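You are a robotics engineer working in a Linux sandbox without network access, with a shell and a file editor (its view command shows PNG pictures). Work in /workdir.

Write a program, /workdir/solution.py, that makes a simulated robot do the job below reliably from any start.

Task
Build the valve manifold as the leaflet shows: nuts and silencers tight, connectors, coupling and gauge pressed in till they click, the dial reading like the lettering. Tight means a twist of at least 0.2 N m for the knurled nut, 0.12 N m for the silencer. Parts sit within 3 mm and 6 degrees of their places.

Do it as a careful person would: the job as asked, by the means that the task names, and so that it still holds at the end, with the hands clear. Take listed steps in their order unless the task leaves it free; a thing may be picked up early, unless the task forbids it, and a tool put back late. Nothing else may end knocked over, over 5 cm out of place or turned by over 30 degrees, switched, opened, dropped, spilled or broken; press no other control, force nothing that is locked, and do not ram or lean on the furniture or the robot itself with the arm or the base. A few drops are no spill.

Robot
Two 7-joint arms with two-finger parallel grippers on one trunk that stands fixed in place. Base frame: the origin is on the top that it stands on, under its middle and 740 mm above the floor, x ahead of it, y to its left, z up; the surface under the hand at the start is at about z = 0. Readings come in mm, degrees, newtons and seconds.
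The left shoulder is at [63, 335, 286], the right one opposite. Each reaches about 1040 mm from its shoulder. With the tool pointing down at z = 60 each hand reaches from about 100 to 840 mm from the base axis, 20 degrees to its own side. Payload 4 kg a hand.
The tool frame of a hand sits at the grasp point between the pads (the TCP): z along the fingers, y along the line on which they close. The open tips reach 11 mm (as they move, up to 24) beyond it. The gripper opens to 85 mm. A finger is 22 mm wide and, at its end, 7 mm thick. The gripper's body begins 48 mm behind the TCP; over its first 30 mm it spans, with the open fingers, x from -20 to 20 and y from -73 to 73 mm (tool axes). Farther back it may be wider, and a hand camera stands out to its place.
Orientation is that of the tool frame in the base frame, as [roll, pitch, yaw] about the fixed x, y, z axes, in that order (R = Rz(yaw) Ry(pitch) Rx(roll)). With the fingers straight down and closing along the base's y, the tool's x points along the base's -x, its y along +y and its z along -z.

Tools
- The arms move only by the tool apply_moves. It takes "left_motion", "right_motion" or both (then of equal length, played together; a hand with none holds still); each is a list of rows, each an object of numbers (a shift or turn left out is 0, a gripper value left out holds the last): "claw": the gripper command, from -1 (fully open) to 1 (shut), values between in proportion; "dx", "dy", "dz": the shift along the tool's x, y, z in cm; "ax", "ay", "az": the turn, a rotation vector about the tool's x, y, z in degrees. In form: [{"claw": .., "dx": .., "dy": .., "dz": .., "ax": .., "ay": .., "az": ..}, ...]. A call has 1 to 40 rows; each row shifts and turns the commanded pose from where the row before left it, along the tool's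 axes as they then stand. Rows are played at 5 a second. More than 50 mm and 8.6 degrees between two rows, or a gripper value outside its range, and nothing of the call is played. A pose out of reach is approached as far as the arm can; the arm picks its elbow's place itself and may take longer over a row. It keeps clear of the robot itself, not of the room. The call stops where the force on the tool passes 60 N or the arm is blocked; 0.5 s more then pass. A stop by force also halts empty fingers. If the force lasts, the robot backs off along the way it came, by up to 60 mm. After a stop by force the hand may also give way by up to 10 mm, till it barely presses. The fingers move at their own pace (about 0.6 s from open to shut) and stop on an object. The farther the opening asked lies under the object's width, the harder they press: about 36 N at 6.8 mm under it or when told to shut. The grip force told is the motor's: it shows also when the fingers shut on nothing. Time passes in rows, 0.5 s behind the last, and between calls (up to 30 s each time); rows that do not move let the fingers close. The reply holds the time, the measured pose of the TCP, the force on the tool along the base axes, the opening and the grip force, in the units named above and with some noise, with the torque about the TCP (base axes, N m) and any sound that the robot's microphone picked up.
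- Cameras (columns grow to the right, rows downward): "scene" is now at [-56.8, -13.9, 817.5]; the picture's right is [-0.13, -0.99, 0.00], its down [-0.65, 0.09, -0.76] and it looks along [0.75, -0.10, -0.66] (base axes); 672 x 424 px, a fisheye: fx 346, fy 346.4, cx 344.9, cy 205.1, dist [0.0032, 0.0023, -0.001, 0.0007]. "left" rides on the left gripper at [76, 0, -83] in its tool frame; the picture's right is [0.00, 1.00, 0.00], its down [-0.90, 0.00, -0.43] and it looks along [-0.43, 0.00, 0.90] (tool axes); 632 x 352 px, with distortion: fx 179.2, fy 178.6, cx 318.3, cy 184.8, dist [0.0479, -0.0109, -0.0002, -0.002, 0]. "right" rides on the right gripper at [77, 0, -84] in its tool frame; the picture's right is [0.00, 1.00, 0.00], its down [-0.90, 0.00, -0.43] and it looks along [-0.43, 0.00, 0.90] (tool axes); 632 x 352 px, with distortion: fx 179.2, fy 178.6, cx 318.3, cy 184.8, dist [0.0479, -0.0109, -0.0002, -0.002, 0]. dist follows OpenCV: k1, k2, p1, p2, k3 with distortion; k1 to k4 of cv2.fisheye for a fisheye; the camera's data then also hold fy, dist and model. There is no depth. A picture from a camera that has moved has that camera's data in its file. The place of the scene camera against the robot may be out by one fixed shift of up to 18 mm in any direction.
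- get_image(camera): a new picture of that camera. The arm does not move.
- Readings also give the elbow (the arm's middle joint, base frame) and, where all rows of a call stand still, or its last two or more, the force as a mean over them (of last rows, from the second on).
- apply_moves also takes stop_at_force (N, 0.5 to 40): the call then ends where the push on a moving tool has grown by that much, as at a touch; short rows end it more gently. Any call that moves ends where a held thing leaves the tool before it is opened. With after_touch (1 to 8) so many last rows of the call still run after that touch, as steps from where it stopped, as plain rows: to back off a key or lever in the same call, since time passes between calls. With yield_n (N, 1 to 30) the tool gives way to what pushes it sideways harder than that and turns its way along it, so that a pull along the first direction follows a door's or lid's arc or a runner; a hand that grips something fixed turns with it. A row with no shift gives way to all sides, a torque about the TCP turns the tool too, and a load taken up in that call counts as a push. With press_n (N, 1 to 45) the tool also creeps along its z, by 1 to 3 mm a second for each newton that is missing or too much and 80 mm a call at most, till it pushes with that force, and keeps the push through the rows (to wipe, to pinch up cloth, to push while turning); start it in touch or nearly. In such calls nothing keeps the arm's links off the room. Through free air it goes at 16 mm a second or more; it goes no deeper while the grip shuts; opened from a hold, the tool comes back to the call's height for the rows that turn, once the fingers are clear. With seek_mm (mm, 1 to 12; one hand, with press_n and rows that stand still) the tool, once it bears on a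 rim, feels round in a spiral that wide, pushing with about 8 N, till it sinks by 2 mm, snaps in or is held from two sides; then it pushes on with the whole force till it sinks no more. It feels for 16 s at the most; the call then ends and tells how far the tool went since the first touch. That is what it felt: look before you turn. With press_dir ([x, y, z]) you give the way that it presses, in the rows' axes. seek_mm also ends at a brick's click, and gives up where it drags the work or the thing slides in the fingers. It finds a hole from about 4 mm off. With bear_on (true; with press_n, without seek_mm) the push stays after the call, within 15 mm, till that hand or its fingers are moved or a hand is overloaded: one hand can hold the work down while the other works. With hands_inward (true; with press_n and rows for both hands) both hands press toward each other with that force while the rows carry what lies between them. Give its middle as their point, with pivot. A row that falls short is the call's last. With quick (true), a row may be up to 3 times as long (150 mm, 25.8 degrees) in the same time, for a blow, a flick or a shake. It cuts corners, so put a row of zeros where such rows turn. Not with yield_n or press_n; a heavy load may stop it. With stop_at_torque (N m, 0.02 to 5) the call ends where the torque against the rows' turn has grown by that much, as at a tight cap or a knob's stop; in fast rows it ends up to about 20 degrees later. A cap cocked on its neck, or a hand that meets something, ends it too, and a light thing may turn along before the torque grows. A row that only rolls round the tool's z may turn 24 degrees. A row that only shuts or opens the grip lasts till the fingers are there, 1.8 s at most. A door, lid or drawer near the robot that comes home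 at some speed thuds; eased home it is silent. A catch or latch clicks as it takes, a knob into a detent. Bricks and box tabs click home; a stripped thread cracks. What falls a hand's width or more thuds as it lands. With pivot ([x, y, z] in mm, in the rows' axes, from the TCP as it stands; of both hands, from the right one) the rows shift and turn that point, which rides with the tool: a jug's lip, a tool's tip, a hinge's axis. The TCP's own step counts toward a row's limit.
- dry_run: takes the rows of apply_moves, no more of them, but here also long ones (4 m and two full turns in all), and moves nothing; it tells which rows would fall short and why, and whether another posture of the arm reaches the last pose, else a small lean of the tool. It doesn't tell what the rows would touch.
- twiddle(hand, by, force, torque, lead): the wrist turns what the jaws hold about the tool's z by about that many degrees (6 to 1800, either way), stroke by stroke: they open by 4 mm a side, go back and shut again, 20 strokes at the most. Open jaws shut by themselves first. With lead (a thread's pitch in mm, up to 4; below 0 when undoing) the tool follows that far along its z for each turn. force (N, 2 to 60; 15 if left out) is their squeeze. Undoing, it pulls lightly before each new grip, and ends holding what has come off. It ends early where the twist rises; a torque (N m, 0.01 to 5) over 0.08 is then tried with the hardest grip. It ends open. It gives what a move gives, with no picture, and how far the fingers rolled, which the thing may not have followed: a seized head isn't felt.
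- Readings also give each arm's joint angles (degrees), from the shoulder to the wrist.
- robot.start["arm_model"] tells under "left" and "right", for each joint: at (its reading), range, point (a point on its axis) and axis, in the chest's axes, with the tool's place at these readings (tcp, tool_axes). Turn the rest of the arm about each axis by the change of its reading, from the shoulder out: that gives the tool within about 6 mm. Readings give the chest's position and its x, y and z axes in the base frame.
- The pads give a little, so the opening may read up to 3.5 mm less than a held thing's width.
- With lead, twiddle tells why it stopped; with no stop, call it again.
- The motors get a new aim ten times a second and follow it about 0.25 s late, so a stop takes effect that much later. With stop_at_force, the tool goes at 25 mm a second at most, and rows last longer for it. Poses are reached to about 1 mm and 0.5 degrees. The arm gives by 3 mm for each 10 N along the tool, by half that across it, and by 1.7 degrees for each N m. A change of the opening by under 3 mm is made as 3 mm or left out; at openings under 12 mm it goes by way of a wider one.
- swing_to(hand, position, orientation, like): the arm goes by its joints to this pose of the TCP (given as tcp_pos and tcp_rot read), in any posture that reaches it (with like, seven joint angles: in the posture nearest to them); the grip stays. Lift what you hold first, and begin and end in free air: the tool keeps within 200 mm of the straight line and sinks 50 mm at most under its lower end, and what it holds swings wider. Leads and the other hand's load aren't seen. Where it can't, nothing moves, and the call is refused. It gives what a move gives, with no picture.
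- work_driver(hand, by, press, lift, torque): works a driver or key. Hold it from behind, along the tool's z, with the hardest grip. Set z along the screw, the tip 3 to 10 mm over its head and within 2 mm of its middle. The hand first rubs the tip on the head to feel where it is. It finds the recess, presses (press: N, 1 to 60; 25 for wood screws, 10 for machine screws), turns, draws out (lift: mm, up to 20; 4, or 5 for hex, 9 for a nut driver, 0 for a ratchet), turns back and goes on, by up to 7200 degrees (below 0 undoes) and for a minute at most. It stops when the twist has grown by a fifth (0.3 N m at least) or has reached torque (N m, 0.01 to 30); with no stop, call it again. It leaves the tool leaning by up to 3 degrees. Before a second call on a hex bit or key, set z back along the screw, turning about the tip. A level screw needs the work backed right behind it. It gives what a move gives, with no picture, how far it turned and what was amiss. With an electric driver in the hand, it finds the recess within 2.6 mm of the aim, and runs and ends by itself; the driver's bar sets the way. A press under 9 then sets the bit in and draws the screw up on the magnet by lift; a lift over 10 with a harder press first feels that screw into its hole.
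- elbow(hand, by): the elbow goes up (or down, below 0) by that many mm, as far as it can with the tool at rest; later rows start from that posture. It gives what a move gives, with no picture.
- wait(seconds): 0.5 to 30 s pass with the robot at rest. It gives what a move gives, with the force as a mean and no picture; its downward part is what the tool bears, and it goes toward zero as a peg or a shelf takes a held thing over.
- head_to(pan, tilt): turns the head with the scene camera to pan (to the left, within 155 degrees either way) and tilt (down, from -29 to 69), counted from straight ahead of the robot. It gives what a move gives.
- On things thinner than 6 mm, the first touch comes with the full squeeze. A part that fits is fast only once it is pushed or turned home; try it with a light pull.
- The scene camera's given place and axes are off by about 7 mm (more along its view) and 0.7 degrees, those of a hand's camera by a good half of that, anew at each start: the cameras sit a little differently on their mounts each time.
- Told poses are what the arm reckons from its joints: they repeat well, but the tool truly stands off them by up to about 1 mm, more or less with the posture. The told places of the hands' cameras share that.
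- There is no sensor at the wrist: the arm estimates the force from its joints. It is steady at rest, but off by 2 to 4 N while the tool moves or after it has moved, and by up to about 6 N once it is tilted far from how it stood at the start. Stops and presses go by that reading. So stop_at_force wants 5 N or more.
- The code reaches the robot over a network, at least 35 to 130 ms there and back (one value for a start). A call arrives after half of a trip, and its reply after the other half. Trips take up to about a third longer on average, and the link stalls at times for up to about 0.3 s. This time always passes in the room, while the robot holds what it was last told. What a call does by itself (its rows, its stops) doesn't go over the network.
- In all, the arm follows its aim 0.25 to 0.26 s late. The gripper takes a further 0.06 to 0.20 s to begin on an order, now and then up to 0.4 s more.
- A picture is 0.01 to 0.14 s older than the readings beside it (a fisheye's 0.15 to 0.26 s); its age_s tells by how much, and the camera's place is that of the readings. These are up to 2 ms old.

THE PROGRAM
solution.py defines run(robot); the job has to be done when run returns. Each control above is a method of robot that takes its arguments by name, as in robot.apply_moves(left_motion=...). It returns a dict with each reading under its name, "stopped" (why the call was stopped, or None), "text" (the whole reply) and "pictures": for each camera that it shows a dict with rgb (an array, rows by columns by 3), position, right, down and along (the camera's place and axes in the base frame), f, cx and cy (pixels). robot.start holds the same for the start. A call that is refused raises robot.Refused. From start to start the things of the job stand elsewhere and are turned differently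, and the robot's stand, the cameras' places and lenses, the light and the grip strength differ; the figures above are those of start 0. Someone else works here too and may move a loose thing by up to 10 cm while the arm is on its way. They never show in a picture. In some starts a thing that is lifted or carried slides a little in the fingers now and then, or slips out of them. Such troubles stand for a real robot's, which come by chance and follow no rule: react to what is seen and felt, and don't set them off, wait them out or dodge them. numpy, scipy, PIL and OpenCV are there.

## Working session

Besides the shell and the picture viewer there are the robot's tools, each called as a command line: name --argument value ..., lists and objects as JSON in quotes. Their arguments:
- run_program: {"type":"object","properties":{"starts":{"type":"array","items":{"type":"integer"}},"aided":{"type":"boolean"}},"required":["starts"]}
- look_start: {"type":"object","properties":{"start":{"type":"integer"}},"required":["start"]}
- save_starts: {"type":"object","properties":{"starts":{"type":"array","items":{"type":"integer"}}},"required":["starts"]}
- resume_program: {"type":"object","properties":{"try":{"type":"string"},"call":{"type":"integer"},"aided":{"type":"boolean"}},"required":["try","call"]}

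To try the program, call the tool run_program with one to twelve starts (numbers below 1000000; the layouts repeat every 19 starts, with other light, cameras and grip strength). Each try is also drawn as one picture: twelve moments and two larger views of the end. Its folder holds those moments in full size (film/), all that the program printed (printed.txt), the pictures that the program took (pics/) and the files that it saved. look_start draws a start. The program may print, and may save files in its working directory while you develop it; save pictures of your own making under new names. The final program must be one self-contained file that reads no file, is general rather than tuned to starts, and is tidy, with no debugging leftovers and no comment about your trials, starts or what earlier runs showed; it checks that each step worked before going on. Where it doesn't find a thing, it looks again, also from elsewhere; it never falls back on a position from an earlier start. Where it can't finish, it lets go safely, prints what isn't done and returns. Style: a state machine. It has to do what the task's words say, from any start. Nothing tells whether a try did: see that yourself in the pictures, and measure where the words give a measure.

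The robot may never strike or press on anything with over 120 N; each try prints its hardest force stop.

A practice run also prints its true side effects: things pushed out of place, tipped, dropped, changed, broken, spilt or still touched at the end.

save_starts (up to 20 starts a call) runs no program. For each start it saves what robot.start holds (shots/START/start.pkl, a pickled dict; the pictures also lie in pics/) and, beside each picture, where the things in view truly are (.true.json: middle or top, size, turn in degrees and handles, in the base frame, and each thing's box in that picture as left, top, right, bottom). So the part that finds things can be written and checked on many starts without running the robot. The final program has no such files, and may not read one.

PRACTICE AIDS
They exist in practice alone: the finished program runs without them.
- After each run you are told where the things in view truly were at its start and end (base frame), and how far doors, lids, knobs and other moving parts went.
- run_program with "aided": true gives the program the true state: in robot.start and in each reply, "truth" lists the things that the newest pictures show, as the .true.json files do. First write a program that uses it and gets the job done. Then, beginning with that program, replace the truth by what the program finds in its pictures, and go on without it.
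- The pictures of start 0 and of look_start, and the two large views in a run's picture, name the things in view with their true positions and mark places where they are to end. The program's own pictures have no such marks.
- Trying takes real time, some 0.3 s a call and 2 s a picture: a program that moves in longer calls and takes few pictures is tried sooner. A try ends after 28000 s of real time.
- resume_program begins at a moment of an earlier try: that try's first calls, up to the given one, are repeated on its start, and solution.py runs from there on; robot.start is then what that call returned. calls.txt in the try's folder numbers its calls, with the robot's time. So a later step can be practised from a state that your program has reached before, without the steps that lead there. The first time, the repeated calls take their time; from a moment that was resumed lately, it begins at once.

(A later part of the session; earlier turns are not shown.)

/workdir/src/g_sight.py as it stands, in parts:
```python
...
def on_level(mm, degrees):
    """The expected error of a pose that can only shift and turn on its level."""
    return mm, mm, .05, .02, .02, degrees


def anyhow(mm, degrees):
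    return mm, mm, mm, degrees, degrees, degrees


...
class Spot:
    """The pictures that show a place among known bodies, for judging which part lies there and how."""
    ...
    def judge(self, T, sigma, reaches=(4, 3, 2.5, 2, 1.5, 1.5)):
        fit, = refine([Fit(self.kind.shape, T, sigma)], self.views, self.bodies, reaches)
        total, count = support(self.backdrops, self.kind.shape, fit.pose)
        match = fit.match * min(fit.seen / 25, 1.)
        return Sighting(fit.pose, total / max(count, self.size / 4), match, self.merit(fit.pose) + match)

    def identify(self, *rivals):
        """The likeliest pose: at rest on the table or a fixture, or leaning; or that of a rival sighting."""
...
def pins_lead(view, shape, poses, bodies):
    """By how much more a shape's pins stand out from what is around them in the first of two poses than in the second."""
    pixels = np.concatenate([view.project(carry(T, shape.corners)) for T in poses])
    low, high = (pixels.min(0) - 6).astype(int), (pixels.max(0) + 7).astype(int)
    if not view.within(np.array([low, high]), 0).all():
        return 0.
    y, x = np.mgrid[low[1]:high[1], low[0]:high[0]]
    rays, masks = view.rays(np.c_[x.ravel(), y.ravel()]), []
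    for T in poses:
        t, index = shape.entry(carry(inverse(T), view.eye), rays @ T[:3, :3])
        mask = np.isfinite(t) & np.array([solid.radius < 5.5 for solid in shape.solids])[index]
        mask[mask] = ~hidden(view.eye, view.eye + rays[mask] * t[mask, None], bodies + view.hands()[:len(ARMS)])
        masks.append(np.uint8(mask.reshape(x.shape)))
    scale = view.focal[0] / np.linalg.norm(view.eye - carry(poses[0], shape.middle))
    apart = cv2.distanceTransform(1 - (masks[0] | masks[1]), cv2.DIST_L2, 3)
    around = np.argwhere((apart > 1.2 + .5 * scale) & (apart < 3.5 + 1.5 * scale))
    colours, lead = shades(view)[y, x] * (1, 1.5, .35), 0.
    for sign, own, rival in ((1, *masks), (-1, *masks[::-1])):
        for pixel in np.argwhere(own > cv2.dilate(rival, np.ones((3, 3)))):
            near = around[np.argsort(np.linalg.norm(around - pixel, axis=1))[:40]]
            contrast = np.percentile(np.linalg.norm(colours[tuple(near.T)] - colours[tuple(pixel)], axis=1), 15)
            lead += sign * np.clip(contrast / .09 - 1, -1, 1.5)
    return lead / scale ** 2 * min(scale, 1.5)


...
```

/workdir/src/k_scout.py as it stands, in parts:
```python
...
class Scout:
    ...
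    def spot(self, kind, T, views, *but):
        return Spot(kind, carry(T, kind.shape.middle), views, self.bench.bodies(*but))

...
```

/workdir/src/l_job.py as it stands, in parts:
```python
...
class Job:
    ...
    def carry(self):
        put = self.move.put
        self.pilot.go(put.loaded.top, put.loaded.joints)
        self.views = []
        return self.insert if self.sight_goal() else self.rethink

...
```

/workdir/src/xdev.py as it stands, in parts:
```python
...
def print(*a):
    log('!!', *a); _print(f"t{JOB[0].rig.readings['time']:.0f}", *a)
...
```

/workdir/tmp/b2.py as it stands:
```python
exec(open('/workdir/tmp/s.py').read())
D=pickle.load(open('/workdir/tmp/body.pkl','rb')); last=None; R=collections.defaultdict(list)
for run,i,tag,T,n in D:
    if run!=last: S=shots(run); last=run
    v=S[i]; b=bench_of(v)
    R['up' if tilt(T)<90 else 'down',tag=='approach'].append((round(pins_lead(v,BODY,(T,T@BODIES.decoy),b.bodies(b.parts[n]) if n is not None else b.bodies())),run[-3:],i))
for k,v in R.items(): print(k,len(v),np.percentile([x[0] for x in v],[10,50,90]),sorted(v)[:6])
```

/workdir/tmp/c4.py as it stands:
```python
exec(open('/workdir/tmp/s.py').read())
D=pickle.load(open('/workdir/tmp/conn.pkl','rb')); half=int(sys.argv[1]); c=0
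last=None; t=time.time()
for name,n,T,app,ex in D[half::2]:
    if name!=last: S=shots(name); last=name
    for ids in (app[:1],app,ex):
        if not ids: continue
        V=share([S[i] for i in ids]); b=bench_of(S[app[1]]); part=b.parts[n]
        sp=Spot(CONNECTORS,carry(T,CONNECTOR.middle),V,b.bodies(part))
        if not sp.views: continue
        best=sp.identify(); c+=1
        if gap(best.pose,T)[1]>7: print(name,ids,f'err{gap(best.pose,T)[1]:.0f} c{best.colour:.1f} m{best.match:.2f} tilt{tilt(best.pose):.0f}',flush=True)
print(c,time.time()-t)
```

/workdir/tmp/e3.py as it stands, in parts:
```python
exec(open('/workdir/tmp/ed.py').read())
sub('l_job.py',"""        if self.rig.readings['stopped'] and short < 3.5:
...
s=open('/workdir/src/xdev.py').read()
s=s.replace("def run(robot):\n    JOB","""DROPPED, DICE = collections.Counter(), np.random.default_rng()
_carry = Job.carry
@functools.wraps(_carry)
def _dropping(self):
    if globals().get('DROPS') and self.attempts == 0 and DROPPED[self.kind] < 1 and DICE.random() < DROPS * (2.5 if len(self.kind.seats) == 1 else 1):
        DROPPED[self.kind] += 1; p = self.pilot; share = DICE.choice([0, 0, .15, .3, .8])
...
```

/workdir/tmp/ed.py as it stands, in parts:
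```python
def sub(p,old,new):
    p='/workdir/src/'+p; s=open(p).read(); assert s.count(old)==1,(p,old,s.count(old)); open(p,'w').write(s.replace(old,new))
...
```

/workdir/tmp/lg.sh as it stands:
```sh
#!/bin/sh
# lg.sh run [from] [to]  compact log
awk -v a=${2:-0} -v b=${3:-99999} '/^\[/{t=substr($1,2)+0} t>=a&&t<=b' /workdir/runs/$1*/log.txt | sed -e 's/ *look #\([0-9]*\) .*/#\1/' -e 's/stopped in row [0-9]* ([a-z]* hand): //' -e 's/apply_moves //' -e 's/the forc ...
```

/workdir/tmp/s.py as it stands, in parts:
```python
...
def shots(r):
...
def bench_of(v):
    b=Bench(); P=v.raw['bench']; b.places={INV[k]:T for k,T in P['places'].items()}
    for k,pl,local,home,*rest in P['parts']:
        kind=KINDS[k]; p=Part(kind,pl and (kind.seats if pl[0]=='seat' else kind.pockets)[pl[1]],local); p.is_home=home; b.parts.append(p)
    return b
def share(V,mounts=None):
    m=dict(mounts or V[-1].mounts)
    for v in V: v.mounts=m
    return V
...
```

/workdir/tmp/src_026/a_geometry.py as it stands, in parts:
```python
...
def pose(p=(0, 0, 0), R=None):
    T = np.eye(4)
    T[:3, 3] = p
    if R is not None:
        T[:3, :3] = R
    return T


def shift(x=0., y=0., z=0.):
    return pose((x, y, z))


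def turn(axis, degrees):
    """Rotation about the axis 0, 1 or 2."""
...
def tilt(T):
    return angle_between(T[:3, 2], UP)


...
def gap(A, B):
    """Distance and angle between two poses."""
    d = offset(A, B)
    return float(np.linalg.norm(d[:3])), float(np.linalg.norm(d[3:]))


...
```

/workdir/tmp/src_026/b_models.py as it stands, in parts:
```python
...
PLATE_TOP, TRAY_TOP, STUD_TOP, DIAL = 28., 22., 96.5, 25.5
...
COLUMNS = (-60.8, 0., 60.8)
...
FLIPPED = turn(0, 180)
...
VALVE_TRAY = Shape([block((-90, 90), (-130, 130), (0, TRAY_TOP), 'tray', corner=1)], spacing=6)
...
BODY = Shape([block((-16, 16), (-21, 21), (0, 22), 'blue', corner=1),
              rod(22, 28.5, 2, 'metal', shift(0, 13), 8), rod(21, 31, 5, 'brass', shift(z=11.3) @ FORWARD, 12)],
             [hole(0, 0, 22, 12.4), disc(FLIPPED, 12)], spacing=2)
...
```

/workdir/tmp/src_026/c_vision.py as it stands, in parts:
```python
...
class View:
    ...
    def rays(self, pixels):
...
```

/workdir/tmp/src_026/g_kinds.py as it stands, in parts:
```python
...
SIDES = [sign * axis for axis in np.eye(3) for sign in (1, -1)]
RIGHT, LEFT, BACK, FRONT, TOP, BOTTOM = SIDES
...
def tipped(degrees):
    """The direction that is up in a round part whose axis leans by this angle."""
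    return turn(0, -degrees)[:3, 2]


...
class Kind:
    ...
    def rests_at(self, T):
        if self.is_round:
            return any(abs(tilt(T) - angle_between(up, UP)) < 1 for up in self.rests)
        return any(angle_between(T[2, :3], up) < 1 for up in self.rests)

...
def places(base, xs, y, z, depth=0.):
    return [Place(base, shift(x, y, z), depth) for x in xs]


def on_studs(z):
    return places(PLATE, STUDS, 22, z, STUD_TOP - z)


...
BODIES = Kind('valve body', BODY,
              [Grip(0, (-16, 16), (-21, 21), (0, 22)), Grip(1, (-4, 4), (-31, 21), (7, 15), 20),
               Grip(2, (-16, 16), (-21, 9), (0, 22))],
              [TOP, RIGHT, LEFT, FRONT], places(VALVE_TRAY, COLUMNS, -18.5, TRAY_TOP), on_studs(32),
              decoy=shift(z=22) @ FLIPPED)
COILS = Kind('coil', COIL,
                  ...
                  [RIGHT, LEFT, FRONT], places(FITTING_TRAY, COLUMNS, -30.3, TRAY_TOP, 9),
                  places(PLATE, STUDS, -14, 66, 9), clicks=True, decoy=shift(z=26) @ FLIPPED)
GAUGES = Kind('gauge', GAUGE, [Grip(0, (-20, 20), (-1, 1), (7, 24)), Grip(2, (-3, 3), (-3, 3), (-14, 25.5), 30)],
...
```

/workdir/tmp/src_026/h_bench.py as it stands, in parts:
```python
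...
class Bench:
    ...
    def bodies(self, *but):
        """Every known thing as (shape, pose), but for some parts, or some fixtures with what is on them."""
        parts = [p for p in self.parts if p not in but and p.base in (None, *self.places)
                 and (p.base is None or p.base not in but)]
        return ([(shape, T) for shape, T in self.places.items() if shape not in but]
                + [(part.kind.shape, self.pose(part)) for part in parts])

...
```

View /workdir/tmp/m.png

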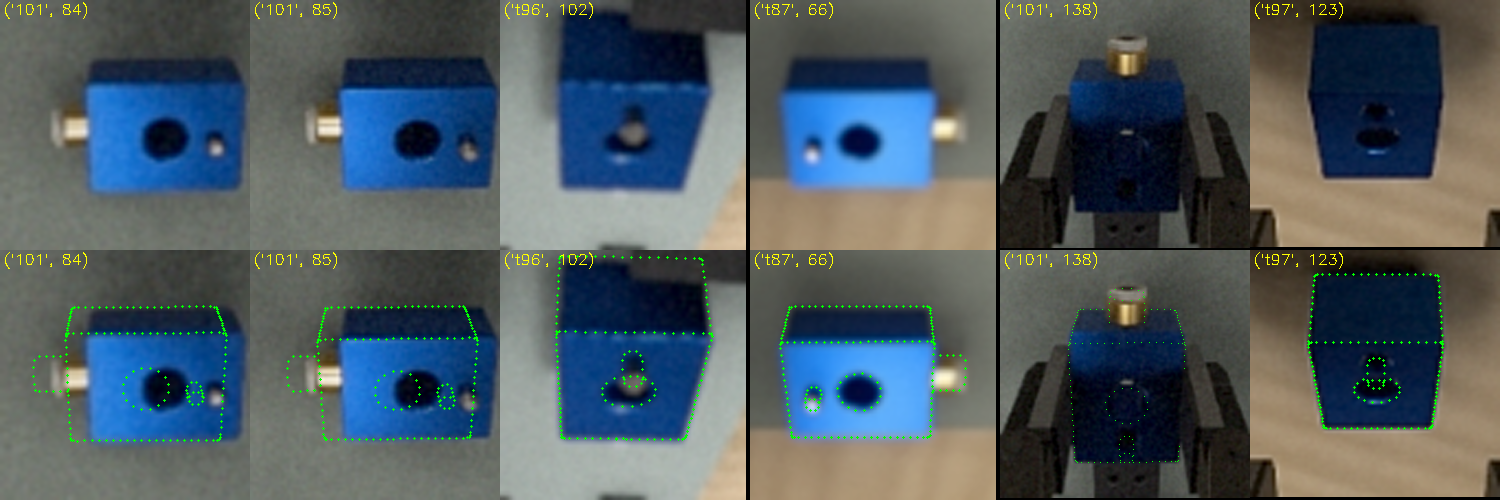

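```bash
cd /workdir; grep -n "rests\|\.faith" src/[a-l]*.py | cut -c1-190; cat src/i_planner.py
```

```text
src/g_kinds.py:41:    """rests are the directions that are up when the part lies still.
src/g_kinds.py:46:    def __init__(self, name, shape, grips, rests, pockets, seats, twins=(HERE,), thread=None, clicks=False, decoy=None):
src/g_kinds.py:47:        self.name, self.shape, self.grips, self.rests, self.decoy = name, shape, grips, rests, decoy
src/g_kinds.py:63:    def rests_at(self, T):
src/g_kinds.py:65:            return any(abs(tilt(T) - angle_between(up, UP)) < 1 for up in self.rests)
src/g_kinds.py:66:        return any(angle_between(T[2, :3], up) < 1 for up in self.rests)
src/g_kinds.py:71:        ups = self.rests + [up for up in others if all(angle_between(up, rest) > 5 for rest in self.rests)]
src/g_sight.py:64:        guesses.sort(key=lambda T: -self.merit(T) - REST_BONUS * kind.rests_at(T))
src/g_sight.py:74:        first, second = (sighting.merit + REST_BONUS * self.kind.rests_at(sighting.pose) for sighting in pair)
src/h_bench.py:21:        self.turned, self.seatings, self.faith = 0., 0, 15.
src/i_planner.py:217:        for up in self.kind.rests if np.isfinite(taking.costs).any() else []:
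src/i_planner.py:218:            rests = self.rests(arm, up)
src/i_planner.py:220:                if not rests or not cheapest([taking, self.putting(arm, holds, rests)], limit):
src/i_planner.py:222:                onward = [(rest, rest.local) for rest in rests]
src/i_planner.py:231:                rests.remove(onward.take.place)
src/i_planner.py:235:        holds, rests = holds_of(self.kind), [rest for up in self.kind.rests for rest in self.rests(arm, up)]
src/i_planner.py:236:        rests = [rest for rest in rests if gap(rest.local, sources[0][1])[0] > 60]
src/i_planner.py:237:        return rests and cheapest([self.taking(arm, holds, sources), self.putting(arm, holds, rests)], limit)
src/i_planner.py:266:                   (hold, [rest for up in self.kind.rests for rest in self.rests(arm, up)])]
src/i_planner.py:278:    def rests(self, arm, up):
src/k_scout.py:106:        faith = part.faith + pins_lead(view, part.kind.shape, poses, self.bench.bodies(part))
src/k_scout.py:107:        part.faith = abs(faith)
src/l_job.py:172:            sighting = spot.judge(T, on_level(2.5, 4) if part.place or kind.rests_at(T) else anyhow(1.2, 2))


# ---------------------------------------------------------------------------
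# Holds, and the choice of one that serves to take a part up and to put it down
# ---------------------------------------------------------------------------

OPENINGS = ((14, 0), (10, 6), (7, 14))
DEPTHS = (-7, -4, -1.5, .5, 2.5, 4.5, 6.5, 8.5, 10.5, 13, 16)
SIDESTEPS = (0, 3.5, -3.5, 7, -7, 10, -10)
ARM_CHANGE = 30.


class Hold:
    """The tool's pose in a part's frame; a straight hold has the tool's z down the part's axis."""

    def __init__(self, shape, tool, width, cost=0., is_straight=False):
        self.shape, self.tool, self.width, self.cost, self.is_straight = shape, tool, width, cost, is_straight
        self.lean = math.degrees(math.acos(min(max(-tool[2, 2], -1.), 1.)))

    def is_possible(self):
        return self.shape.distance(carry(self.tool, finger_points(round(self.width + 8)))).min() > 1

    def at(self, tool):
        """The same grip with the tool elsewhere on the part."""
        off_axis = math.hypot(*carry(tool, (0, 0, tip_reach(self.width) - 4))[:2])
        is_straight = self.is_straight and off_axis < 2.5 and abs(tool[2, 2]) > .99
        return Hold(self.shape, tool, self.width, self.cost, is_straight)

    def load(self):
        """Balls, in the tool frame, that hold the fingers and the part."""
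        part = [(*carry(inverse(self.tool), solid.middle), .8 * solid.radius) for solid in self.shape.solids]
        return np.r_[finger_balls(round(self.width)), part]


@functools.lru_cache(maxsize=None)
def holds_of(kind):
    holds = []
    for grip in kind.grips:
        axis, middle = np.eye(3)[grip.axis], (grip.low + grip.high) / 2
        face = np.array(list(itertools.product(np.linspace(-.47, .47, 11), repeat=3))) * (grip.high - grip.low)
        face = np.unique(face * (1 - axis), axis=0)
        angles = range(0, 360, 15)
        if kind.is_round:
            angles = [0] if grip.axis == 2 else [*range(0, 181, 15), 4]
        options = []
        for sign, angle in itertools.product((1, -1), angles):
            z = rotation(angle * axis) @ (RIGHT if grip.axis == 2 else BOTTOM)
            R = np.c_[np.cross(sign * axis, z), sign * axis, z]
            x, _, along = (face @ R).T
            for side, tip in itertools.product(SIDESTEPS, along.max() - vec(*DEPTHS)):
                covered = (np.abs(x - side) < PAD_HALF - 1.5) & (along < tip - .5) & (along > tip - PAD_LENGTH + 4)
                if covered.any():
                    lever = np.linalg.norm(middle + face[covered].mean(0) - kind.shape.middle)
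                    cost = grip.cost + .5 * abs(side) + .4 * lever + 25 * (angle == 4)
                    cost += 2 * max(along[covered].min() + 6 - tip, 0)
                    tool = pose(middle + R @ vec(side, 0, tip - tip_reach(grip.width)), R)
                    options.append((covered.mean(), tool, cost, grip.axis != 2 and angle < 5 and side == 0))
        most = max(share for share, *_ in options)
        holds += [Hold(kind.shape, tool, grip.width, cost + 30 * (1 - share / most), is_straight)
                  for share, tool, cost, is_straight in options if share > .25 * most]
    return holds


class Stance:
    """A hold at a pose of the part, with the ways for the empty and the loaded hand and the free roll of the tool."""

    def __init__(self, place, T, hold, opening, empty, loaded, arc):
        self.place, self.pose, self.hold, self.tool = place, T, hold, T @ hold.tool
        self.opening, self.empty, self.loaded, self.arc = opening, empty, loaded, arc


class Stances:
    """A table of costs for holds at options (place, pose, cost); guessed at first, and worked out on demand."""

    def __init__(self, space, holds, options, turning=False):
        self.space, self.holds, self.options, self.turning, self.known = space, holds, options, turning, {}
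        tools = np.array([T for _, T, _ in options]) @ np.array([hold.tool for hold in holds])[:, None]
        lean = np.degrees(np.arccos(np.clip(-tools[..., 2, 2], -1, 1)))
        slant = np.degrees(np.arcsin(np.minimum(np.abs(tools[..., 2, 1]), 1)))
        reach = np.linalg.norm(tools[..., :3, 3] - WRIST * tools[..., :3, 2] - SHOULDERS[space.arm], axis=-1)
        width, tip = np.array([[hold.width, tip_reach(hold.width)] for hold in holds]).T[..., None]
        lowest = (tools[..., 2, 3] + tip * tools[..., 2, 2] - PAD_HALF * np.abs(tools[..., 2, 0])
                  - (width / 2 + 7) * np.abs(tools[..., 2, 1]))
        lowest -= [space.level(T[:3, 3]) if place.depth else 0. for place, T, _ in options]
        costs = (.2 * lean + .5 * np.maximum(lean - 45, 0) + slant + .15 * np.maximum(np.abs(reach - 480) - 180, 0)
                 + [cost for _, _, cost in options])
        self.costs = np.where((lean < 69) & (slant < 31) & (reach > 251) & (reach < 727) & (lowest > 0), costs, np.inf)

    def settle(self, h):
        """The cost and the stance for the cheapest option of a hold; None if it has just turned out impossible."""
        k = self.costs[h].argmin()
        if (h, k) not in self.known:
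            cost, self.known[h, k] = self.examine(self.holds[h], *self.options[k][:2])
            self.costs[h, k] += cost
        return self.known[h, k] and (self.costs[h, k], self.known[h, k])

    def examine(self, hold, place, T):
        tool, space, impossible = T @ hold.tool, self.space, (np.inf, None)
        under = space.room(tool, hold.width, 0.) if joints_for(space.arm, tool) is not None else 0.
        joints = under > (1.8 if self.turning else .3) and hold.is_possible and space.postures([tool])
        if not joints:
            return impossible
        cost, opening = min((cost + 10 * (ROOM - room), hold.width + play) if room > .4 else (np.inf, 0)
                            for play, cost in OPENINGS if hold.width + play < FULL_OPENING
                            for room in [space.room(tool, hold.width + play)])
        if not opening or space.room(tool, opening, 0.) < .2:
            return impossible
        arc = space.free_arc(tool, hold.width + 8) if self.turning else (0, FULL_STROKE)
        if arc[1] < 48:
            return impossible
        directions = along_pads(tool)
        fingers, part = carry(tool, finger_points(round(hold.width))), carry(T, hold.shape.points)
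        empty = space.way(tool, carry(tool, finger_points(round(opening))), directions, 0.)
        if place.depth:
            loaded = empty and space.way(tool, fingers, [UP], place.depth, part[:, 2].min())
        else:
            loaded = empty and space.way(tool, np.r_[fingers, part], [UP] + directions, 0.)
        if not loaded or not space.reaches(empty.joints):
            return impossible
        cost += 3 * max(2.5 - under, 0) + .8 * (25 - space.arm_clearance(joints, limit=25.))
        cost += (FULL_STROKE - arc[1] + arc[0]) / 6 + 10 * sum(1 - way.direction[2] for way in (empty, loaded))
        return cost + .02 * travel(empty.joints, space.joints), Stance(place, T, hold, opening, empty, loaded, arc)


def cheapest(tables, limit=np.inf):
    """The cost of the best hold that serves in all the tables, and its stance in each; None if over the limit."""
    own = np.array([hold.cost for hold in tables[0].holds])
    best, patience, totals = None, 6000, own + sum(table.costs.min(1) for table in tables)
    while patience and totals.min() < limit:
        h = totals.argmin()
        settled = list(itertools.takewhile(bool, (table.settle(h) for table in tables)))
        totals[h] = own[h] + sum(table.costs[h].min() for table in tables)
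        if len(settled) == len(tables):
            costs, stances = zip(*settled)
            if own[h] + sum(costs) < limit:
                limit, patience = own[h] + sum(costs), min(patience, 30 if tables[-1].turning else 150)
                best = (limit, *stances)
        patience -= 1
    return best


class Move:
    """One arm takes a part up at one stance and puts it down at another; with no opening it drags the part."""

    def __init__(self, arm, cost, take, put):
        self.arm, self.cost, self.take, self.put = arm, cost, take, put


class Planner:
    """Plans the next move of a part toward one of the seats. A source is a place with the part's pose there."""

    def __init__(self, bench, spaces, kind, seats):
        self.bench, self.spaces, self.kind, self.seats = bench, spaces, kind, seats

    def best(self, stage, sources, limit=np.inf):
        """The best move of a stage with any arm; the first arm is preferred."""
        move = None
        for extra, arm in zip((0., ARM_CHANGE), self.spaces):
            plan = stage(self, arm, sources, limit - extra)
            if plan:
                move = Move(arm, plan[0] + extra, *plan[1:])
                limit = move.cost
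        return move

    def taking(self, arm, holds, sources, twins=None):
        twins = twins or self.kind.twins
        options = [(place, T @ twin, 10. * (twin[2, 2] < 0)) for place, T in sources for twin in twins]
        return Stances(self.spaces[arm], holds, options)

    def putting(self, arm, holds, places):
        """Stances at the places; a gauge on its seat has to read one way, and a guided part may fall a little."""
        options, kind = [], self.kind
        for place in places:
            rolls = ROLLS if kind.is_round and place not in GAUGES.seats else [HERE]
            drops = (0., 3.5) if place.depth and (place in kind.pockets or kind is SEALS) else [0.]
            options += [(place, moved(self.bench.pose(place), drop * UP) @ roll, 4 * drop)
                        for roll in rolls for drop in drops]
        turning = bool(kind.thread) and places[0] in kind.seats and holds[0].is_straight
        return Stances(self.spaces[arm], holds, options, turning)

    def seating(self, arm, holds, sources, limit):
        twins = None
        if self.kind is GAUGES:
            holds = [hold for hold in holds if unit(carry(hold.tool, CAMERA) - DIAL * UP)[2] > .4]
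            holds, twins = [hold.at(roll @ hold.tool) for hold in holds for roll in ROLLS], [HERE]
        return cheapest([self.taking(arm, holds, sources, twins), self.putting(arm, holds, self.seats)], limit)

    def to_seat(self, arm, sources, limit):
        fastened = self.kind.thread or self.kind.clicks
        return self.seating(arm, [h for h in holds_of(self.kind) if h.is_straight or not fastened], sources, limit)

    def to_seat_leaning(self, arm, sources, limit):
        most = 31 if self.kind.clicks else 61 if self.kind.thread else 0
        holds = [hold for hold in holds_of(self.kind) if not hold.is_straight and hold.lean < most]
        return self.seating(arm, holds, sources, limit) if holds else None

    def in_place(self, arm, sources, limit):
        """A new grip on a part that stands on its seat, for fastening it."""
        place, T = sources[0]
        holds = [hold for hold in holds_of(self.kind) if hold.is_straight or self.kind.clicks and hold.lean < 31]
        if self.kind is GAUGES:
            holds = [hold.at(roll @ hold.tool) for hold in holds for roll in ROLLS]
        plan = cheapest([self.putting(arm, holds, [place])], limit)
        return plan and (*plan, plan[1])

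    def to_pocket(self, arm, sources, limit):
        holds, pockets = holds_of(self.kind), [pocket for pocket in self.kind.pockets if self.is_clear(arm, pocket)]
        if not pockets or sources[0][0] in self.kind.pockets:
            return None
        return cheapest([self.taking(arm, holds, sources), self.putting(arm, holds, pockets)], limit)

    def to_rest(self, arm, sources, limit):
        """To a rest on the table from which the part goes on well."""
        holds, best = holds_of(self.kind), None
        taking = self.taking(arm, holds, sources)
        for up in self.kind.rests if np.isfinite(taking.costs).any() else []:
            rests = self.rests(arm, up)
            for _ in range(4):
                if not rests or not cheapest([taking, self.putting(arm, holds, rests)], limit):
                    break
                onward = [(rest, rest.local) for rest in rests]
                onward = self.best(Planner.to_seat, onward, limit) or self.best(Planner.to_pocket, onward, limit)
                if not onward:
                    break
                plan = cheapest([taking, self.putting(arm, holds, [onward.take.place])], limit - onward.cost)
                if plan:
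                    limit = plan[0] + onward.cost
                    best = (limit, *plan[1:])
                    break
                rests.remove(onward.take.place)
        return best

    def to_the_open(self, arm, sources, limit):
        holds, rests = holds_of(self.kind), [rest for up in self.kind.rests for rest in self.rests(arm, up)]
        rests = [rest for rest in rests if gap(rest.local, sources[0][1])[0] > 60]
        return rests and cheapest([self.taking(arm, holds, sources), self.putting(arm, holds, rests)], limit)

    def by_dragging(self, arm, sources, limit):
        """Shut fingers bear on a part that can't be gripped, and draw it away from what it lies against."""
        (place, T), space, shape = sources[0], self.spaces[arm], self.kind.shape
        skin, points = carry(T, shape.skin[0]), carry(T, shape.points) + ROOM * UP
        top, least = skin[skin[:, 2] > skin[:, 2].max() - 1.5].mean(0), space.clearance(as_balls(points), 1.) - 1
        options = []
        for by in (carry(turn(2, a), (45, 0, 0)) for a in range(0, 360, 20)):
            if all(space.clearance(as_balls(points + share * by), least) >= least for share in (.1, .2, .4, .7, 1)):
                cost = 3 * (40 - space.clearance(as_balls(points + by), 40., -100.))
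                options += [(cost + abs(pitch), by, down(yaw, pitch))
                            for yaw in range(0, 360, 30) for pitch in (0, -15, -30, -45, 15, 30)]
        for cost, by, tool in sorted(options, key=lambda option: option[0]) if not place.depth else []:
            tips = carry(tool, finger_points(0))
            tool = moved(tool, top - tips[tips[:, 2] < tips[:, 2].min() + .5].mean(0))
            if cost < limit and all(space.room(moved(tool, share * by), 0, 0.) > .8 for share in (0, .3, .6, 1)):
                hold, ends = Hold(shape, inverse(T) @ tool, 0.), (tool, moved(tool, by))
                ways = [space.way(end, carry(end, finger_points(0)), along_pads(end), 0.) for end in ends]
                if all(ways) and space.postures(ends):
                    return (cost, *(Stance(place, end @ inverse(hold.tool), hold, 0., way, way, None)
                                    for end, way in zip(ends, ways)))
        return None

    def place_for(self, arm, hold, in_pocket):
        """A stance for a part that is held already: at a seat if that can be, else at a pocket or on the table."""
        unturned = Hold(hold.shape, hold.tool, hold.width)
        choices = [(hold, self.seats), (unturned, self.seats * (hold.lean < 35 or not self.kind.clicks)),
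                   (hold, [pocket for pocket in self.kind.pockets if in_pocket and self.is_clear(arm, pocket)]),
                   (hold, [rest for up in self.kind.rests for rest in self.rests(arm, up)])]
        for held, places in choices[not hold.is_straight:]:
            plan = places and cheapest([self.putting(arm, [held], places)])
            if plan:
                return plan[1]
        return None

    def is_clear(self, arm, place):
        """Whether nothing lies in the way of a part at this place."""
        points = carry(self.bench.pose(place), self.kind.shape.points) + (place.depth + 4) * UP
        return self.bench.is_free(place) and self.spaces[arm].clearance(as_balls(points), 2.) >= 2

    def rests(self, arm, up):
        return [Place(None, moved(self.kind.lying(up, yaw), spot))
                for spot in self.open_spots(arm) for yaw in range(0, 360, 30)]

    def open_spots(self, arm):
        """Points of the table between the fixtures and the robot that have much room around them."""
        corners = [carry(self.bench.places[f], f.corners) for f in (*WORK, LEAFLET)]
        hull = cv2.convexHull(np.concatenate(corners + [TRUNK.corners])[:, :2].astype(np.float32))
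        spots, chosen = [], []
        for x, y in itertools.product(range(120, 800, 20), range(-700, 700, 20)):
            reach = math.hypot(x - SHOULDERS[arm][0], y - SHOULDERS[arm][1])
            if 220 < reach < 640 and cv2.pointPolygonTest(hull, (x, y), True) > 40:
                room = self.spaces[arm].clearance(vec((x, y, 10, 0)), 110., -200.)
                away = np.linalg.norm(self.bench.pose(self.kind.pockets[0])[:2, 3] - (x, y))
                spots.append((room - .05 * abs(reach - 420) - .04 * away, room, vec(x, y, 0)))
        for _, room, spot in sorted(spots, key=lambda spot: -spot[0]):
            if room > 45 and all(np.linalg.norm(spot - other) > 100 for other in chosen):
                chosen.append(spot)
        return chosen[:2]


STAGES = (Planner.to_seat, Planner.to_pocket, Planner.to_seat_leaning, Planner.to_rest, Planner.to_the_open,
          Planner.by_dragging)
```

```bash
cd /workdir; python - <<'E'
exec(open('tmp/ed.py').read())
sub('g_kinds.py',"""[TOP, RIGHT, LEFT, FRONT], places(VALVE_TRAY, COLUMNS, -18.5, TRAY_TOP), on_studs(32),
              decoy=shift(z=22) @ FLIPPED)""","""[TOP, RIGHT, LEFT, FRONT, tipped(169)], places(VALVE_TRAY, COLUMNS, -18.5, TRAY_TOP), on_studs(32),
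              decoy=shift(z=22) @ turn(1, 180))""")
sub('g_kinds.py',"decoy=shift(z=26) @ FLIPPED)","decoy=shift(z=26) @ turn(1, 180))")
sub('g_sight.py',"""            lead += sign * np.clip(contrast / .09 - 1, -1, 1.5)
""","""            unlike_blue = (colours[tuple(pixel)][0] + 1.15) / .1
            lead += sign * np.clip(min(contrast / .09 - 1, unlike_blue), -1, 1.5)
""")
sub('h_bench.py',"self.turned, self.seatings, self.faith = 0., 0, 15.","self.turned, self.seatings, self.faith = 0., 0, 300. if place else 15.")
sub('l_job.py',"""            sighting = spot.judge(T, on_level(2.5, 4) if part.place or kind.rests_at(T) else anyhow(1.2, 2))
            if not part.place and (sighting.match < .6 or gap(sighting.pose, T)[0] > 2.5):
                sighting = spot.identify(sighting)
""","""            sighting = spot.judge(T, on_level(2.5, 4) if part.place or kind.rests_at(T) else anyhow(1.2, 2))
            if not part.place and (sighting.match < .6 or gap(sighting.pose, T)[0] > 2.5):
                sighting = spot.identify(sighting)
            elif part.place and not part.place.depth and sighting.match < .7:
                nudged = [spot.judge(T @ pose(5 * side), on_level(2.5, 4)) for side in SIDES[:4]]
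                sighting = max([sighting] + [s for s in nudged if s.match > sighting.match + .1], key=lambda s: s.merit)
""")
E
grep -n -A6 "^def pose" src/a_geometry.py; cat src/xdev.py | sed -n 1,128p
```

```text
29:def pose(p=(0, 0, 0), R=None):
30-    T = np.eye(4)
31-    T[:3, 3] = p
32-    if R is not None:
33-        T[:3, :3] = R
34-    return T
35-


import pickle, time, traceback, inspect as _inspect
np.set_printoptions(precision=1, suppress=True, linewidth=200)
SHOTS, EXTRA, _log, JOB = [], {}, [], []
_print = print
def log(*a):
    if not _log: _log.append(open('log.txt', 'w'))
    _log[0].write(' '.join(map(str, a)) + '\n'); _log[0].flush()
def print(*a):
    log('!!', *a); _print(f"t{JOB[0].rig.readings['time']:.0f}", *a)
def desc(T): return f"p{np.round(T[:3,3],1)} yaw{heading(T):.1f} tilt{angle_between(T[:3,2],UP):.1f}"
def _pack(b):
    names = {**NAMES, WALL: 'wall'}
    def pl(p):
        return None if p.place is None else ('seat', p.kind.seats.index(p.place)) if p.place in p.kind.seats else ('pocket', p.kind.pockets.index(p.place))
    return dict(places={names[f]: T for f, T in b.places.items()}, parts=[(KINDS.index(p.kind), pl(p), p.local, p.is_home) for p in b.parts])
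_look = Rig.look
def _kept_look(rig, camera):
    v = _look(rig, camera); j = JOB[0]
    d = {k: x for k, x in rig.readings.items() if k not in ('pictures', 'arm_model', 'text')}
    pic = dict(rig.readings['pictures'][camera]); pic['png'] = cv2.imencode('.png', pic.pop('rgb'))[1]
    h = j.pilot.hold
    d.update(cam=camera, tag=STATE[0], pic=pic, bench=_pack(j.bench), kind=j.kind and KINDS.index(j.kind), hold=h and (h.tool, h.width), mounts=dict(rig.mounts))
    SHOTS.append(d); v.number = len(SHOTS) - 1
    log(f'    look #{v.number} {camera}')
    return v
Rig.look = _kept_look
CALLS, STATE = [0], ['']
_call = Rig.call
def _logged_call(rig, control, **kw):
    CALLS[0] += 1
    try: r = _call(rig, control, **kw)
    except rig.robot.Refused as e:
        log('    REFUSED', control, str(e)[:200]); raise
    arm = kw.get('hand') or ('left' if 'left_motion' in kw else 'right')
    if r.get('stopped') or r.get('heard') or 'press_n' in kw or control == 'twiddle':
        ex = {k: x for k, x in r.items() if k not in rig.robot.start and k not in ('heard', 'stopped', 'text', 'pictures')}
        log(f"    c{CALLS[0]} {control} {({k: x for k, x in kw.items() if not k.endswith('motion') and k not in ('hand', 'press_dir', 'like', 'position', 'orientation')})} z{r[arm + '_tcp_pos'][2]} F{r[arm + '_wrist_force']} w{r[arm + '_gripper_width']} stop:{str(r.get('stopped'))[:70]} heard:{r.get('heard')} ")
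    return r
Rig.call = _logged_call
def dst(s):
    t = s.tool
    return f"lean{angle_between(t[:3,2],-UP):.0f}{'^' if t[2,0]>0 else 'v'} sl{math.degrees(math.asin(abs(t[2,1]))):.0f} op{s.opening-s.hold.width:.0f} arc{s.arc} at{s.pose[:3,3].round()}"
def _state(name):
    f = getattr(Job, name)
    @functools.wraps(f)
    def g(self):
        STATE[0] = name; t = time.process_time()
        log(f"[{self.rig.readings['time']:.0f}s c{CALLS[0]}] {name} {self.kind.name if self.kind else ''} {self.arm}")
        if self.rig.readings['time'] > LIMIT and name == 'choose': return self.finish
        try: r = f(self)
        except (Setback, self.rig.robot.Refused): raise
        except Exception:
            log(traceback.format_exc()); _print('BUG', traceback.format_exc()[-300:]); raise
        if name == 'choose' and r == self.approach:
            m = self.move; p = m.put.place
            log(f"  PLAN {m.arm} c{m.cost:.0f} w{m.take.hold.width:.0f} {'seat' if p in self.kind.seats else 'pocket' if p in self.kind.pockets else 'table'} | {dst(m.take)} | {dst(m.put)} cpu{time.process_time() - t:.0f}")
        if name == 'inspect':
            for f_, T in self.bench.places.items(): log('  ', NAMES.get(f_, 'wall'), desc(T))
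            for p in self.bench.parts[12:]: log('  ', p.kind.name, 'pocket' if p.place else 'loose', desc(self.bench.pose(p)))
            log('   missing', [k.name for k in self.bench.missing()])
        if name == 'verify': log('  ->', 'lost' if self.part not in self.bench.parts else 'HOME' if self.part.is_home else 'standing')
        return r
    setattr(Job, name, g)
for _n in 'survey inspect examine search look_again choose approach grasp lift drag carry rethink insert back_off press tighten release verify recover let_go check_all finish'.split(): _state(_n)
def _after(cls, name, fn):
    f = getattr(cls, name)
    @functools.wraps(f)
    def g(self, *a, **k):
        before = fn(self, a, None, None); r = f(self, *a, **k); fn(self, a, r, [before]); return r
    setattr(cls, name, g)
def _true(pilot, held):
    if held is None: return ''
    T = pilot.tool @ held; m = carry(T, pilot.hold.shape.middle)
    c = [(np.linalg.norm(np.array(t['centre']) - m), n, t) for n, t in enumerate(pilot.rig.readings.get('truth') or []) if 'centre' in t]
    if not c or min(c)[0] > 22: return ''
    t = min(c)[2]
    return f"TRUE{np.array(t['centre']) - m} tilt {t['tilt']}/{tilt(T):.0f}"
def _fix(name):
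    def fn(b, a, r, before):
        if before is None: return b.places.get(a[0])
        d = offset(before[0], b.places[a[0]]) if before[0] is not None else np.zeros(6)
        if len(a) < 3 or len(a[2]) > 1: log(f'    {name} {NAMES[a[0]][-5:]} m{r:.2f} d{d[[0, 1, 5]]}')
    return fn
_after(Bench, 'refit', _fix('refit')); _after(Bench, 'seek_fixture', _fix('seek'))
_after(Bench, 'calibrate', lambda b, a, r, before: before and log(f'    calibrate n{len(r)}', offset(HERE, a[0][0].mounts[a[0][0].camera])))
_after(Bench, 'adjust', lambda b, a, r, before: before and log('    adjust', offset(HERE, a[0][0].mounts[a[0][0].camera])))
_after(Bench, 'add', lambda b, a, r, before: before and log('    add', a[0].kind.name, desc(a[1]), 'placed' if a[0].place else 'loose'))
_after(Scout, 'measure_hold', lambda s, a, r, before: before and log('    hold', None if r is None else np.r_[(r - inverse(s.pilot.hold.tool))[:3, 3], rotvec(r[:3, :3] @ s.pilot.hold.tool[:3, :3])], _true(s.pilot, r)))
_after(Scout, 'standing', lambda s, a, r, before: before and STATE[0] in ('verify', 'check_all') and log('    standing', a[0].name, r and f'c{r.colour:.1f} m{r.match:.2f} {offset(a[2], r.pose)}'))
_after(Spot, 'judge', lambda s, a, r, before: before and _inspect.stack()[2].function == 'sight_part' and log(f'    part c{r.colour:.1f} m{r.match:.2f} {offset(a[0], r.pose)}'))
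_after(Spot, 'identify', lambda s, a, r, before: before and r.merit > 0 and log(f'    identify {s.kind.name} c{r.colour:.1f} m{r.match:.2f} M{r.merit:.2f} {desc(r.pose)}'))
_after(Pilot, 'feel', lambda s, a, r, before: before and log(f'    feel short{r:.1f} miss{(s.tool - a[0])[:2, 3]}', f'h{JOB[0].height():.1f}' if s.hold else ''))
_after(Pilot, 'press', lambda s, a, r, before: before and s.hold and log(f'    pressed h{JOB[0].height():.1f} off{(s.tool - JOB[0].goal())[:2, 3]}'))
_after(Rig, 'grip', lambda s, a, r, before: before and a[1] == 0 and log(f'    grip {r}'))
_after(Scout, 'right_way_up', lambda s, a, r, before: before and a[0].kind.decoy is not None and log(f'    faith{a[0].faith:.0f}' + ' FLIP' * (r is not a[1])))
_needle = dial_turn
def dial_turn(views, poses):
    r = _needle(views, poses); log('    needle', r); return r
DROPPED, DICE = collections.Counter(), np.random.default_rng()
_carry = Job.carry
@functools.wraps(_carry)
def _dropping(self):
    if globals().get('DROPS') and self.attempts == 0 and DROPPED[self.kind] < 1 and DICE.random() < DROPS * (2.5 if len(self.kind.seats) == 1 else 1):
        DROPPED[self.kind] += 1; p = self.pilot; share = DICE.choice([0, 0, .15, .3, .8])
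        stations = p.route(self.arm, self.move.put.loaded.joints)
        if share and stations:
            q = self.rig.joints(self.arm) * (1 - share) + stations[0] * share; p.swing(self.arm, forward(self.arm, q)[2], q)
        self.rig.grip(self.arm, p.hold.width + 12); self.rig.grip(self.arm, 0)
        raise Setback(f'INJECTED drop of {self.kind.name} at {p.tool[:3, 3]}')
    return _carry(self)
Job.carry = _dropping
def run(robot):
    JOB.append(Job(robot))
    if 'RESUME' in globals():
        d = pickle.loads(RESUME); j = JOB[0]; inv = {v: k for k, v in NAMES.items()}; inv['wall'] = WALL
        j.bench.places = {inv[k]: T for k, T in d['bench']['places'].items()}
        for k, pl, local, home in d['bench']['parts']:
            p = Part(KINDS[k], pl and (KINDS[k].seats if pl[0] == 'seat' else KINDS[k].pockets)[pl[1]], local); p.is_home = p.is_fast = home; p.is_examined = True; j.bench.parts.append(p)
        j.rig.mounts.update(d['mounts']); j.pilot.arm = d['cam']; j.scout.calibrated = {a for a in ARMS if not np.allclose(d['mounts'][a], HERE)}
        j.pilot.margin, j.is_surveyed = 18., True; j.survey = j.choose
        if 'HACK' in globals(): HACK(j)
    try: JOB[0].run()
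    except Exception:
        log(traceback.format_exc()); _print(traceback.format_exc()[-900:])
    finally:
        pickle.dump(SHOTS, open('shots.pkl', 'wb')); log('END', JOB[0].rig.readings['time'])
```

```bash
cd /workdir; (python tmp/b1.py && python tmp/b2.py) > tmp/o1.txt 2>&1 & (python tmp/c4.py 0; python tmp/c4.py 1) > tmp/o2.txt 2>&1; wait; cat tmp/o1.txt tmp/o2.txt; cat tmp/m3.py; grep -n "add valve body" -B6 runs/027_start97/log.txt runs/027_start101/log.txt runs/027_start96/log.txt runs/027_start99/log.txt| grep -E "add valve|look" | cut -c1-150 | tail -50
```

```text
209
('up', True) 66 [ 6.5 17.  27.5] [(-31, '101', 85), (-23, '101', 84), (0, 't96', 102), (2, 't87', 66), (2, 't87', 67), (6, 't90', 59)]
('down', True) 30 [16. 24. 33.] [(13, 't97', 123), (15, '101', 194), (16, 't97', 148), (16, 't97', 180), (20, '101', 94), (22, '101', 118)]
('down', False) 56 [19. 47. 88.] [(-1, '101', 138), (10, '101', 137), (17, '101', 114), (18, '101', 112), (19, '101', 97), (19, '101', 128)]
('up', False) 57 [16.2 49.  83. ] [(9, '101', 91), (11, 't92', 58), (12, 't92', 57), (14, '101', 92), (14, 't92', 52), (15, 't92', 53)]
021_start76 [120] err180 c2.3 m0.82 tilt90
021_start76 [120, 121] err180 c2.3 m0.83 tilt90
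021_start76 [113, 114] err180 c2.0 m0.90 tilt90
021_start82 [110] err61 c2.7 m0.69 tilt90
021_start82 [110, 111] err93 c1.8 m0.44 tilt90
55 47.66572976112366
53 42.74651265144348
exec(open('/workdir/tmp/s.py').read())
D=pickle.load(open('/workdir/tmp/mirror.pkl','rb')); RUN={}; out=[]
for run,i,k,how,T,pk in D:
    if run not in RUN: RUN[run]=shots(run)
    v=RUN[run][i]; p,sc=crew(v); part=p.bench.parts[pk] if pk is not None else Part(KINDS[k]); t=time.time()
    R=sc.right_way_up(part,T,v)
    if R is not T: out.append((run[-3:],i,k,round(part.faith)))
print(len(D),out)
runs/027_start101/log.txt-449-    look #81 left
runs/027_start101/log.txt:453:    add valve body p[547.4 387.2   5.5] yaw-179.8 tilt8.6 loose
runs/027_start101/log.txt-456-    look #82 left
runs/027_start101/log.txt-457-    look #83 left
runs/027_start101/log.txt:461:    add valve body p[548.  384.4   5.3] yaw-178.7 tilt16.6 loose
runs/027_start101/log.txt:492:    add valve body p[459.8 244.9  32.1] yaw93.2 tilt0.0 placed
runs/027_start101/log.txt:526:    add valve body p[456.8 302.6  32.1] yaw93.2 tilt0.0 placed
runs/027_start101/log.txt:606:    add valve body p[681.2 553.3  22.5] yaw-128.6 tilt0.1 placed
runs/027_start101/log.txt-614-    look #105 left
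runs/027_start101/log.txt-615-    look #106 left
runs/027_start101/log.txt:617:    add valve body p[679.9 554.5  24.2] yaw-128.8 tilt1.0 placed
runs/027_start101/log.txt:691:    add valve body p[643.  506.   22.7] yaw-128.6 tilt0.1 placed
runs/027_start101/log.txt-715-    look #120 left
runs/027_start101/log.txt-716-    look #121 left
runs/027_start101/log.txt:718:    add valve body p[642.5 506.7  22.9] yaw-131.3 tilt0.5 placed
runs/027_start101/log.txt:781:    add valve body p[642.9 506.7  22.7] yaw-128.7 tilt0.1 placed
runs/027_start101/log.txt:842:    add valve body p[643.  506.7  22.7] yaw-128.7 tilt0.1 placed
runs/027_start101/log.txt:892:    add valve body p[642.9 506.8  22.7] yaw-128.7 tilt0.1 placed
runs/027_start101/log.txt:942:    add valve body p[642.9 506.6  22.6] yaw-128.7 tilt0.1 placed
runs/027_start101/log.txt:998:    add valve body p[643.1 506.7  22.6] yaw-128.7 tilt0.1 placed
runs/027_start101/log.txt:1054:    add valve body p[642.8 506.7  22.6] yaw-128.7 tilt0.1 placed
runs/027_start101/log.txt:1136:    add valve body p[643.  506.8  22.6] yaw-128.7 tilt0.1 placed
runs/027_start101/log.txt-1217-    look #190 left
runs/027_start101/log.txt-1218-    look #191 left
runs/027_start101/log.txt:1222:    add valve body p[610.1 512.6  26. ] yaw-121.8 tilt9.8 loose
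runs/027_start101/log.txt-1225-    look #192 left
runs/027_start101/log.txt-1226-    look #193 left
runs/027_start101/log.txt:1229:    add valve body p[606.6 514.4  48. ] yaw58.1 tilt168.8 loose
runs/027_start101/log.txt-1251-    look #197 left
runs/027_start101/log.txt:1256:    add valve body p[280.  454.2  21. ] yaw180.0 tilt90.0 loose
runs/027_start101/log.txt-1278-    look #202 left
runs/027_start101/log.txt:1284:    add valve body p[445.7 362.2  32.2] yaw95.6 tilt0.1 placed
runs/027_start96/log.txt:488:    add valve body p[226.3 -61.9  32.1] yaw-90.4 tilt0.0 placed
runs/027_start96/log.txt-517-    look #97 left
runs/027_start96/log.txt-518-    look #98 left
runs/027_start96/log.txt:521:    add valve body p[273.9 230.5  21.9] yaw-98.0 tilt0.0 loose
runs/027_start96/log.txt-524-    look #99 left
runs/027_start96/log.txt-525-    look #100 left
runs/027_start96/log.txt:528:    add valve body p[274.  230.5  21.9] yaw-97.2 tilt0.0 loose
runs/027_start96/log.txt:559:    add valve body p[226.8  54.1  32. ] yaw-90.3 tilt0.0 placed
runs/027_start96/log.txt:595:    add valve body p[226.7  -3.9  32. ] yaw-90.4 tilt0.0 placed
runs/027_start99/log.txt:426:    add valve body p[369.1 325.3  32.1] yaw4.8 tilt0.0 placed
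runs/027_start99/log.txt-453-    look #80 left
runs/027_start99/log.txt-454-    look #81 left
runs/027_start99/log.txt:458:    add valve body p[597.2 443.7  22. ] yaw-95.5 tilt0.0 loose
runs/027_start99/log.txt-461-    look #82 left
runs/027_start99/log.txt-462-    look #83 left
runs/027_start99/log.txt:466:    add valve body p[597.3 443.3  22.1] yaw-95.9 tilt0.3 loose
runs/027_start99/log.txt:497:    add valve body p[426.8 330.1  32.1] yaw4.8 tilt0.0 placed
runs/027_start99/log.txt:529:    add valve body p[484.5 334.9  32.1] yaw4.8 tilt0.0 placed
```

```bash
cd /workdir; grep -n "add valve body" -B8 runs/027_start97/log.txt | grep -E "add valve|look|examine" | cut -c1-120 | head -30; python tmp/m3.py; cat > tmp/b6.py <<'E'
exec(open('/workdir/tmp/s.py').read())
for run,ids in [('027_start101',(82,83)),('027_start101',(105,106)),('027_start101',(120,121)),('027_start101',(190,191)),('027_start101',(192,193)),('027_start96',(97,98)),('027_start96',(99,100)),('027_start99',(80,81)),('027_start99',(82,83))]+eval(sys.argv[1]):
    S=shots(run); V=share([S[i] for i in ids]); b=bench_of(V[-1])
    ts=[t for t in V[-1].raw['truth'] if 'centre' in t and 'body' in str(t.get('name',t))]
    aim=V[-1].eye+V[-1].rays(np.array([[318.,185.]]))[0]*220
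    ts=[t for t in ts if not any(np.linalg.norm(carry(b.pose(p),BODY.middle)-t['centre'])<4 and p.is_home for p in b.parts if p.kind is BODIES)]
    t=min(ts,key=lambda t:np.linalg.norm(np.array(t['centre'])-aim))
    but=[p for p in b.parts if p.kind is BODIES and np.linalg.norm(carry(b.pose(p),BODY.middle)-t['centre'])<25]
    sp=Spot(BODIES,np.array(t['centre']),V,b.bodies(*but)); s=sp.identify()
    leads=[round(pins_lead(v,BODY,(s.pose,s.pose@BODIES.decoy),b.bodies(*but))) for v in V]
    print(run,ids,'true',np.round(t['centre']),t['tilt'],'| found',carry(s.pose,BODY.middle).round(),round(tilt(s.pose)),f'm{s.match:.2f} M{s.merit:.2f}',leads,flush=True)
E
python tmp/b6.py "[]"
```

```text
523-    look #100 right
524-    look #101 right
528:    add valve body p[407.9 189.1  -0. ] yaw73.8 tilt0.0 loose
530-[1160s c566] examine valve body right
531-    look #102 right
532-    look #103 right
534:    add valve body p[404.3 188.6   3.8] yaw77.0 tilt9.4 loose
603-    look #113 right
609:    add valve body p[124.3 182.5   0. ] yaw-60.0 tilt0.0 loose
610-    look #114 right
612-[1282s c637] examine valve body right
613-    look #115 right
614-    look #116 right
616:    add valve body p[127.4 181.9   3.1] yaw-59.2 tilt9.7 loose
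640-    look #120 right
646:    add valve body p[276.2 119.7  32.1] yaw-25.0 tilt0.0 placed
718-    look #131 right
724:    add valve body p[124.3 182.5   0. ] yaw-60.0 tilt0.0 loose
725-    look #132 right
727-[1468s c734] examine valve body right
728-    look #133 right
729-    look #134 right
731:    add valve body p[126.7 181.4   2.9] yaw-60.4 tilt10.0 loose
800-    look #144 right
806:    add valve body p[124.3 182.5   0. ] yaw-60.0 tilt0.0 loose
807-    look #145 right
809-[1590s c804] examine valve body right
810-    look #146 right
811-    look #147 right
813:    add valve body p[121.8 181.    0. ] yaw-60.0 tilt0.0 loose
533 [('t76', 115, 5, 42), ('t76', 116, 5, 73), ('t76', 120, 5, 7), ('t76', 121, 5, 9), ('t76', 122, 5, 93), ('t76', 123, 5, 86), ('t76', 127, 5, 171), ('t76', 128, 5, 169), ('t76', 140, 5, 227)]
027_start101 (82, 83) true [549. 392.  11.] 168 | found [548. 392.  11.] 169 m0.91 M2.63 [20, 20]
027_start101 (105, 106) true [678. 557.  33.] 168 | found [677. 557.  33.] 169 m0.87 M2.97 [21, 22]
027_start101 (120, 121) true [640. 512.  33.] 168 | found [639. 512.  34.] 169 m0.86 M2.88 [21, 27]
027_start101 (190, 191) true [606. 515.  33.] 168 | found [605. 515.  34.] 169 m0.88 M3.11 [11, 22]
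027_start101 (192, 193) true [606. 515.  33.] 168 | found [605. 516.  34.] 169 m0.99 M3.18 [25, 25]
027_start96 (97, 98) true [269. 231.  37.] 0 | found [269. 231.  36.] 0 m0.78 M2.53 [8, 16]
027_start96 (99, 100) true [269. 231.  37.] 0 | found [269. 231.  36.] 0 m0.81 M2.84 [13, 5]
027_start99 (80, 81) true [592. 444.  37.] 0 | found [592. 444.  36.] 0 m0.85 M3.10 [5, 7]
027_start99 (82, 83) true [592. 444.  37.] 0 | found [592. 444.  36.] 0 m0.98 M3.34 [4, 7]
```

```bash
cd /workdir; sed -i "s/for run,ids in \[.*\]+eval/for run,ids in eval/" tmp/b6.py; python tmp/b6.py "[('027_start97',x) for x in [(100,101),(102,103),(115,116),(133,134),(146,147)]]"; W=150 tmp/lg.sh 027_start96 | awk '/rethink/{c++} {print}' | grep -n "rethink" | head -40
```

```text
027_start97 (100, 101) true [409. 189.  11.] 168 | found [410. 188.  11.] 169 m0.89 M2.70 [23, 29]
027_start97 (102, 103) true [409. 189.  11.] 168 | found [410. 188.  11.] 169 m0.95 M2.52 [21, 21]
027_start97 (115, 116) true [122. 180.  11.] 168 | found [122. 179.  11.] 169 m0.89 M2.69 [29, 18]
027_start97 (133, 134) true [120. 181.  11.] 168 | found [121. 180.  11.] 169 m0.89 M2.72 [29, 18]
027_start97 (146, 147) true [118. 181.  11.] 168 | found [119. 179.  11.] 169 m0.86 M2.74 [33, 18]
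60:[680s rethink
226:[2252s rethink
228:[2262s rethink
230:[2264s rethink
232:[2267s rethink
234:[2269s rethink
236:[2272s rethink
238:[2274s rethink
246:[2318s rethink
286:[2675s rethink
289:[2682s rethink
313:[2812s rethink
322:[2851s rethink
325:[2857s rethink
328:[2863s rethink
331:[2868s rethink
334:[2874s rethink
344:[2930s rethink
347:[2936s rethink
350:[2942s rethink
353:[2947s rethink
356:[2953s rethink
366:[3009s rethink
369:[3015s rethink
372:[3021s rethink
375:[3027s rethink
378:[3033s rethink
```

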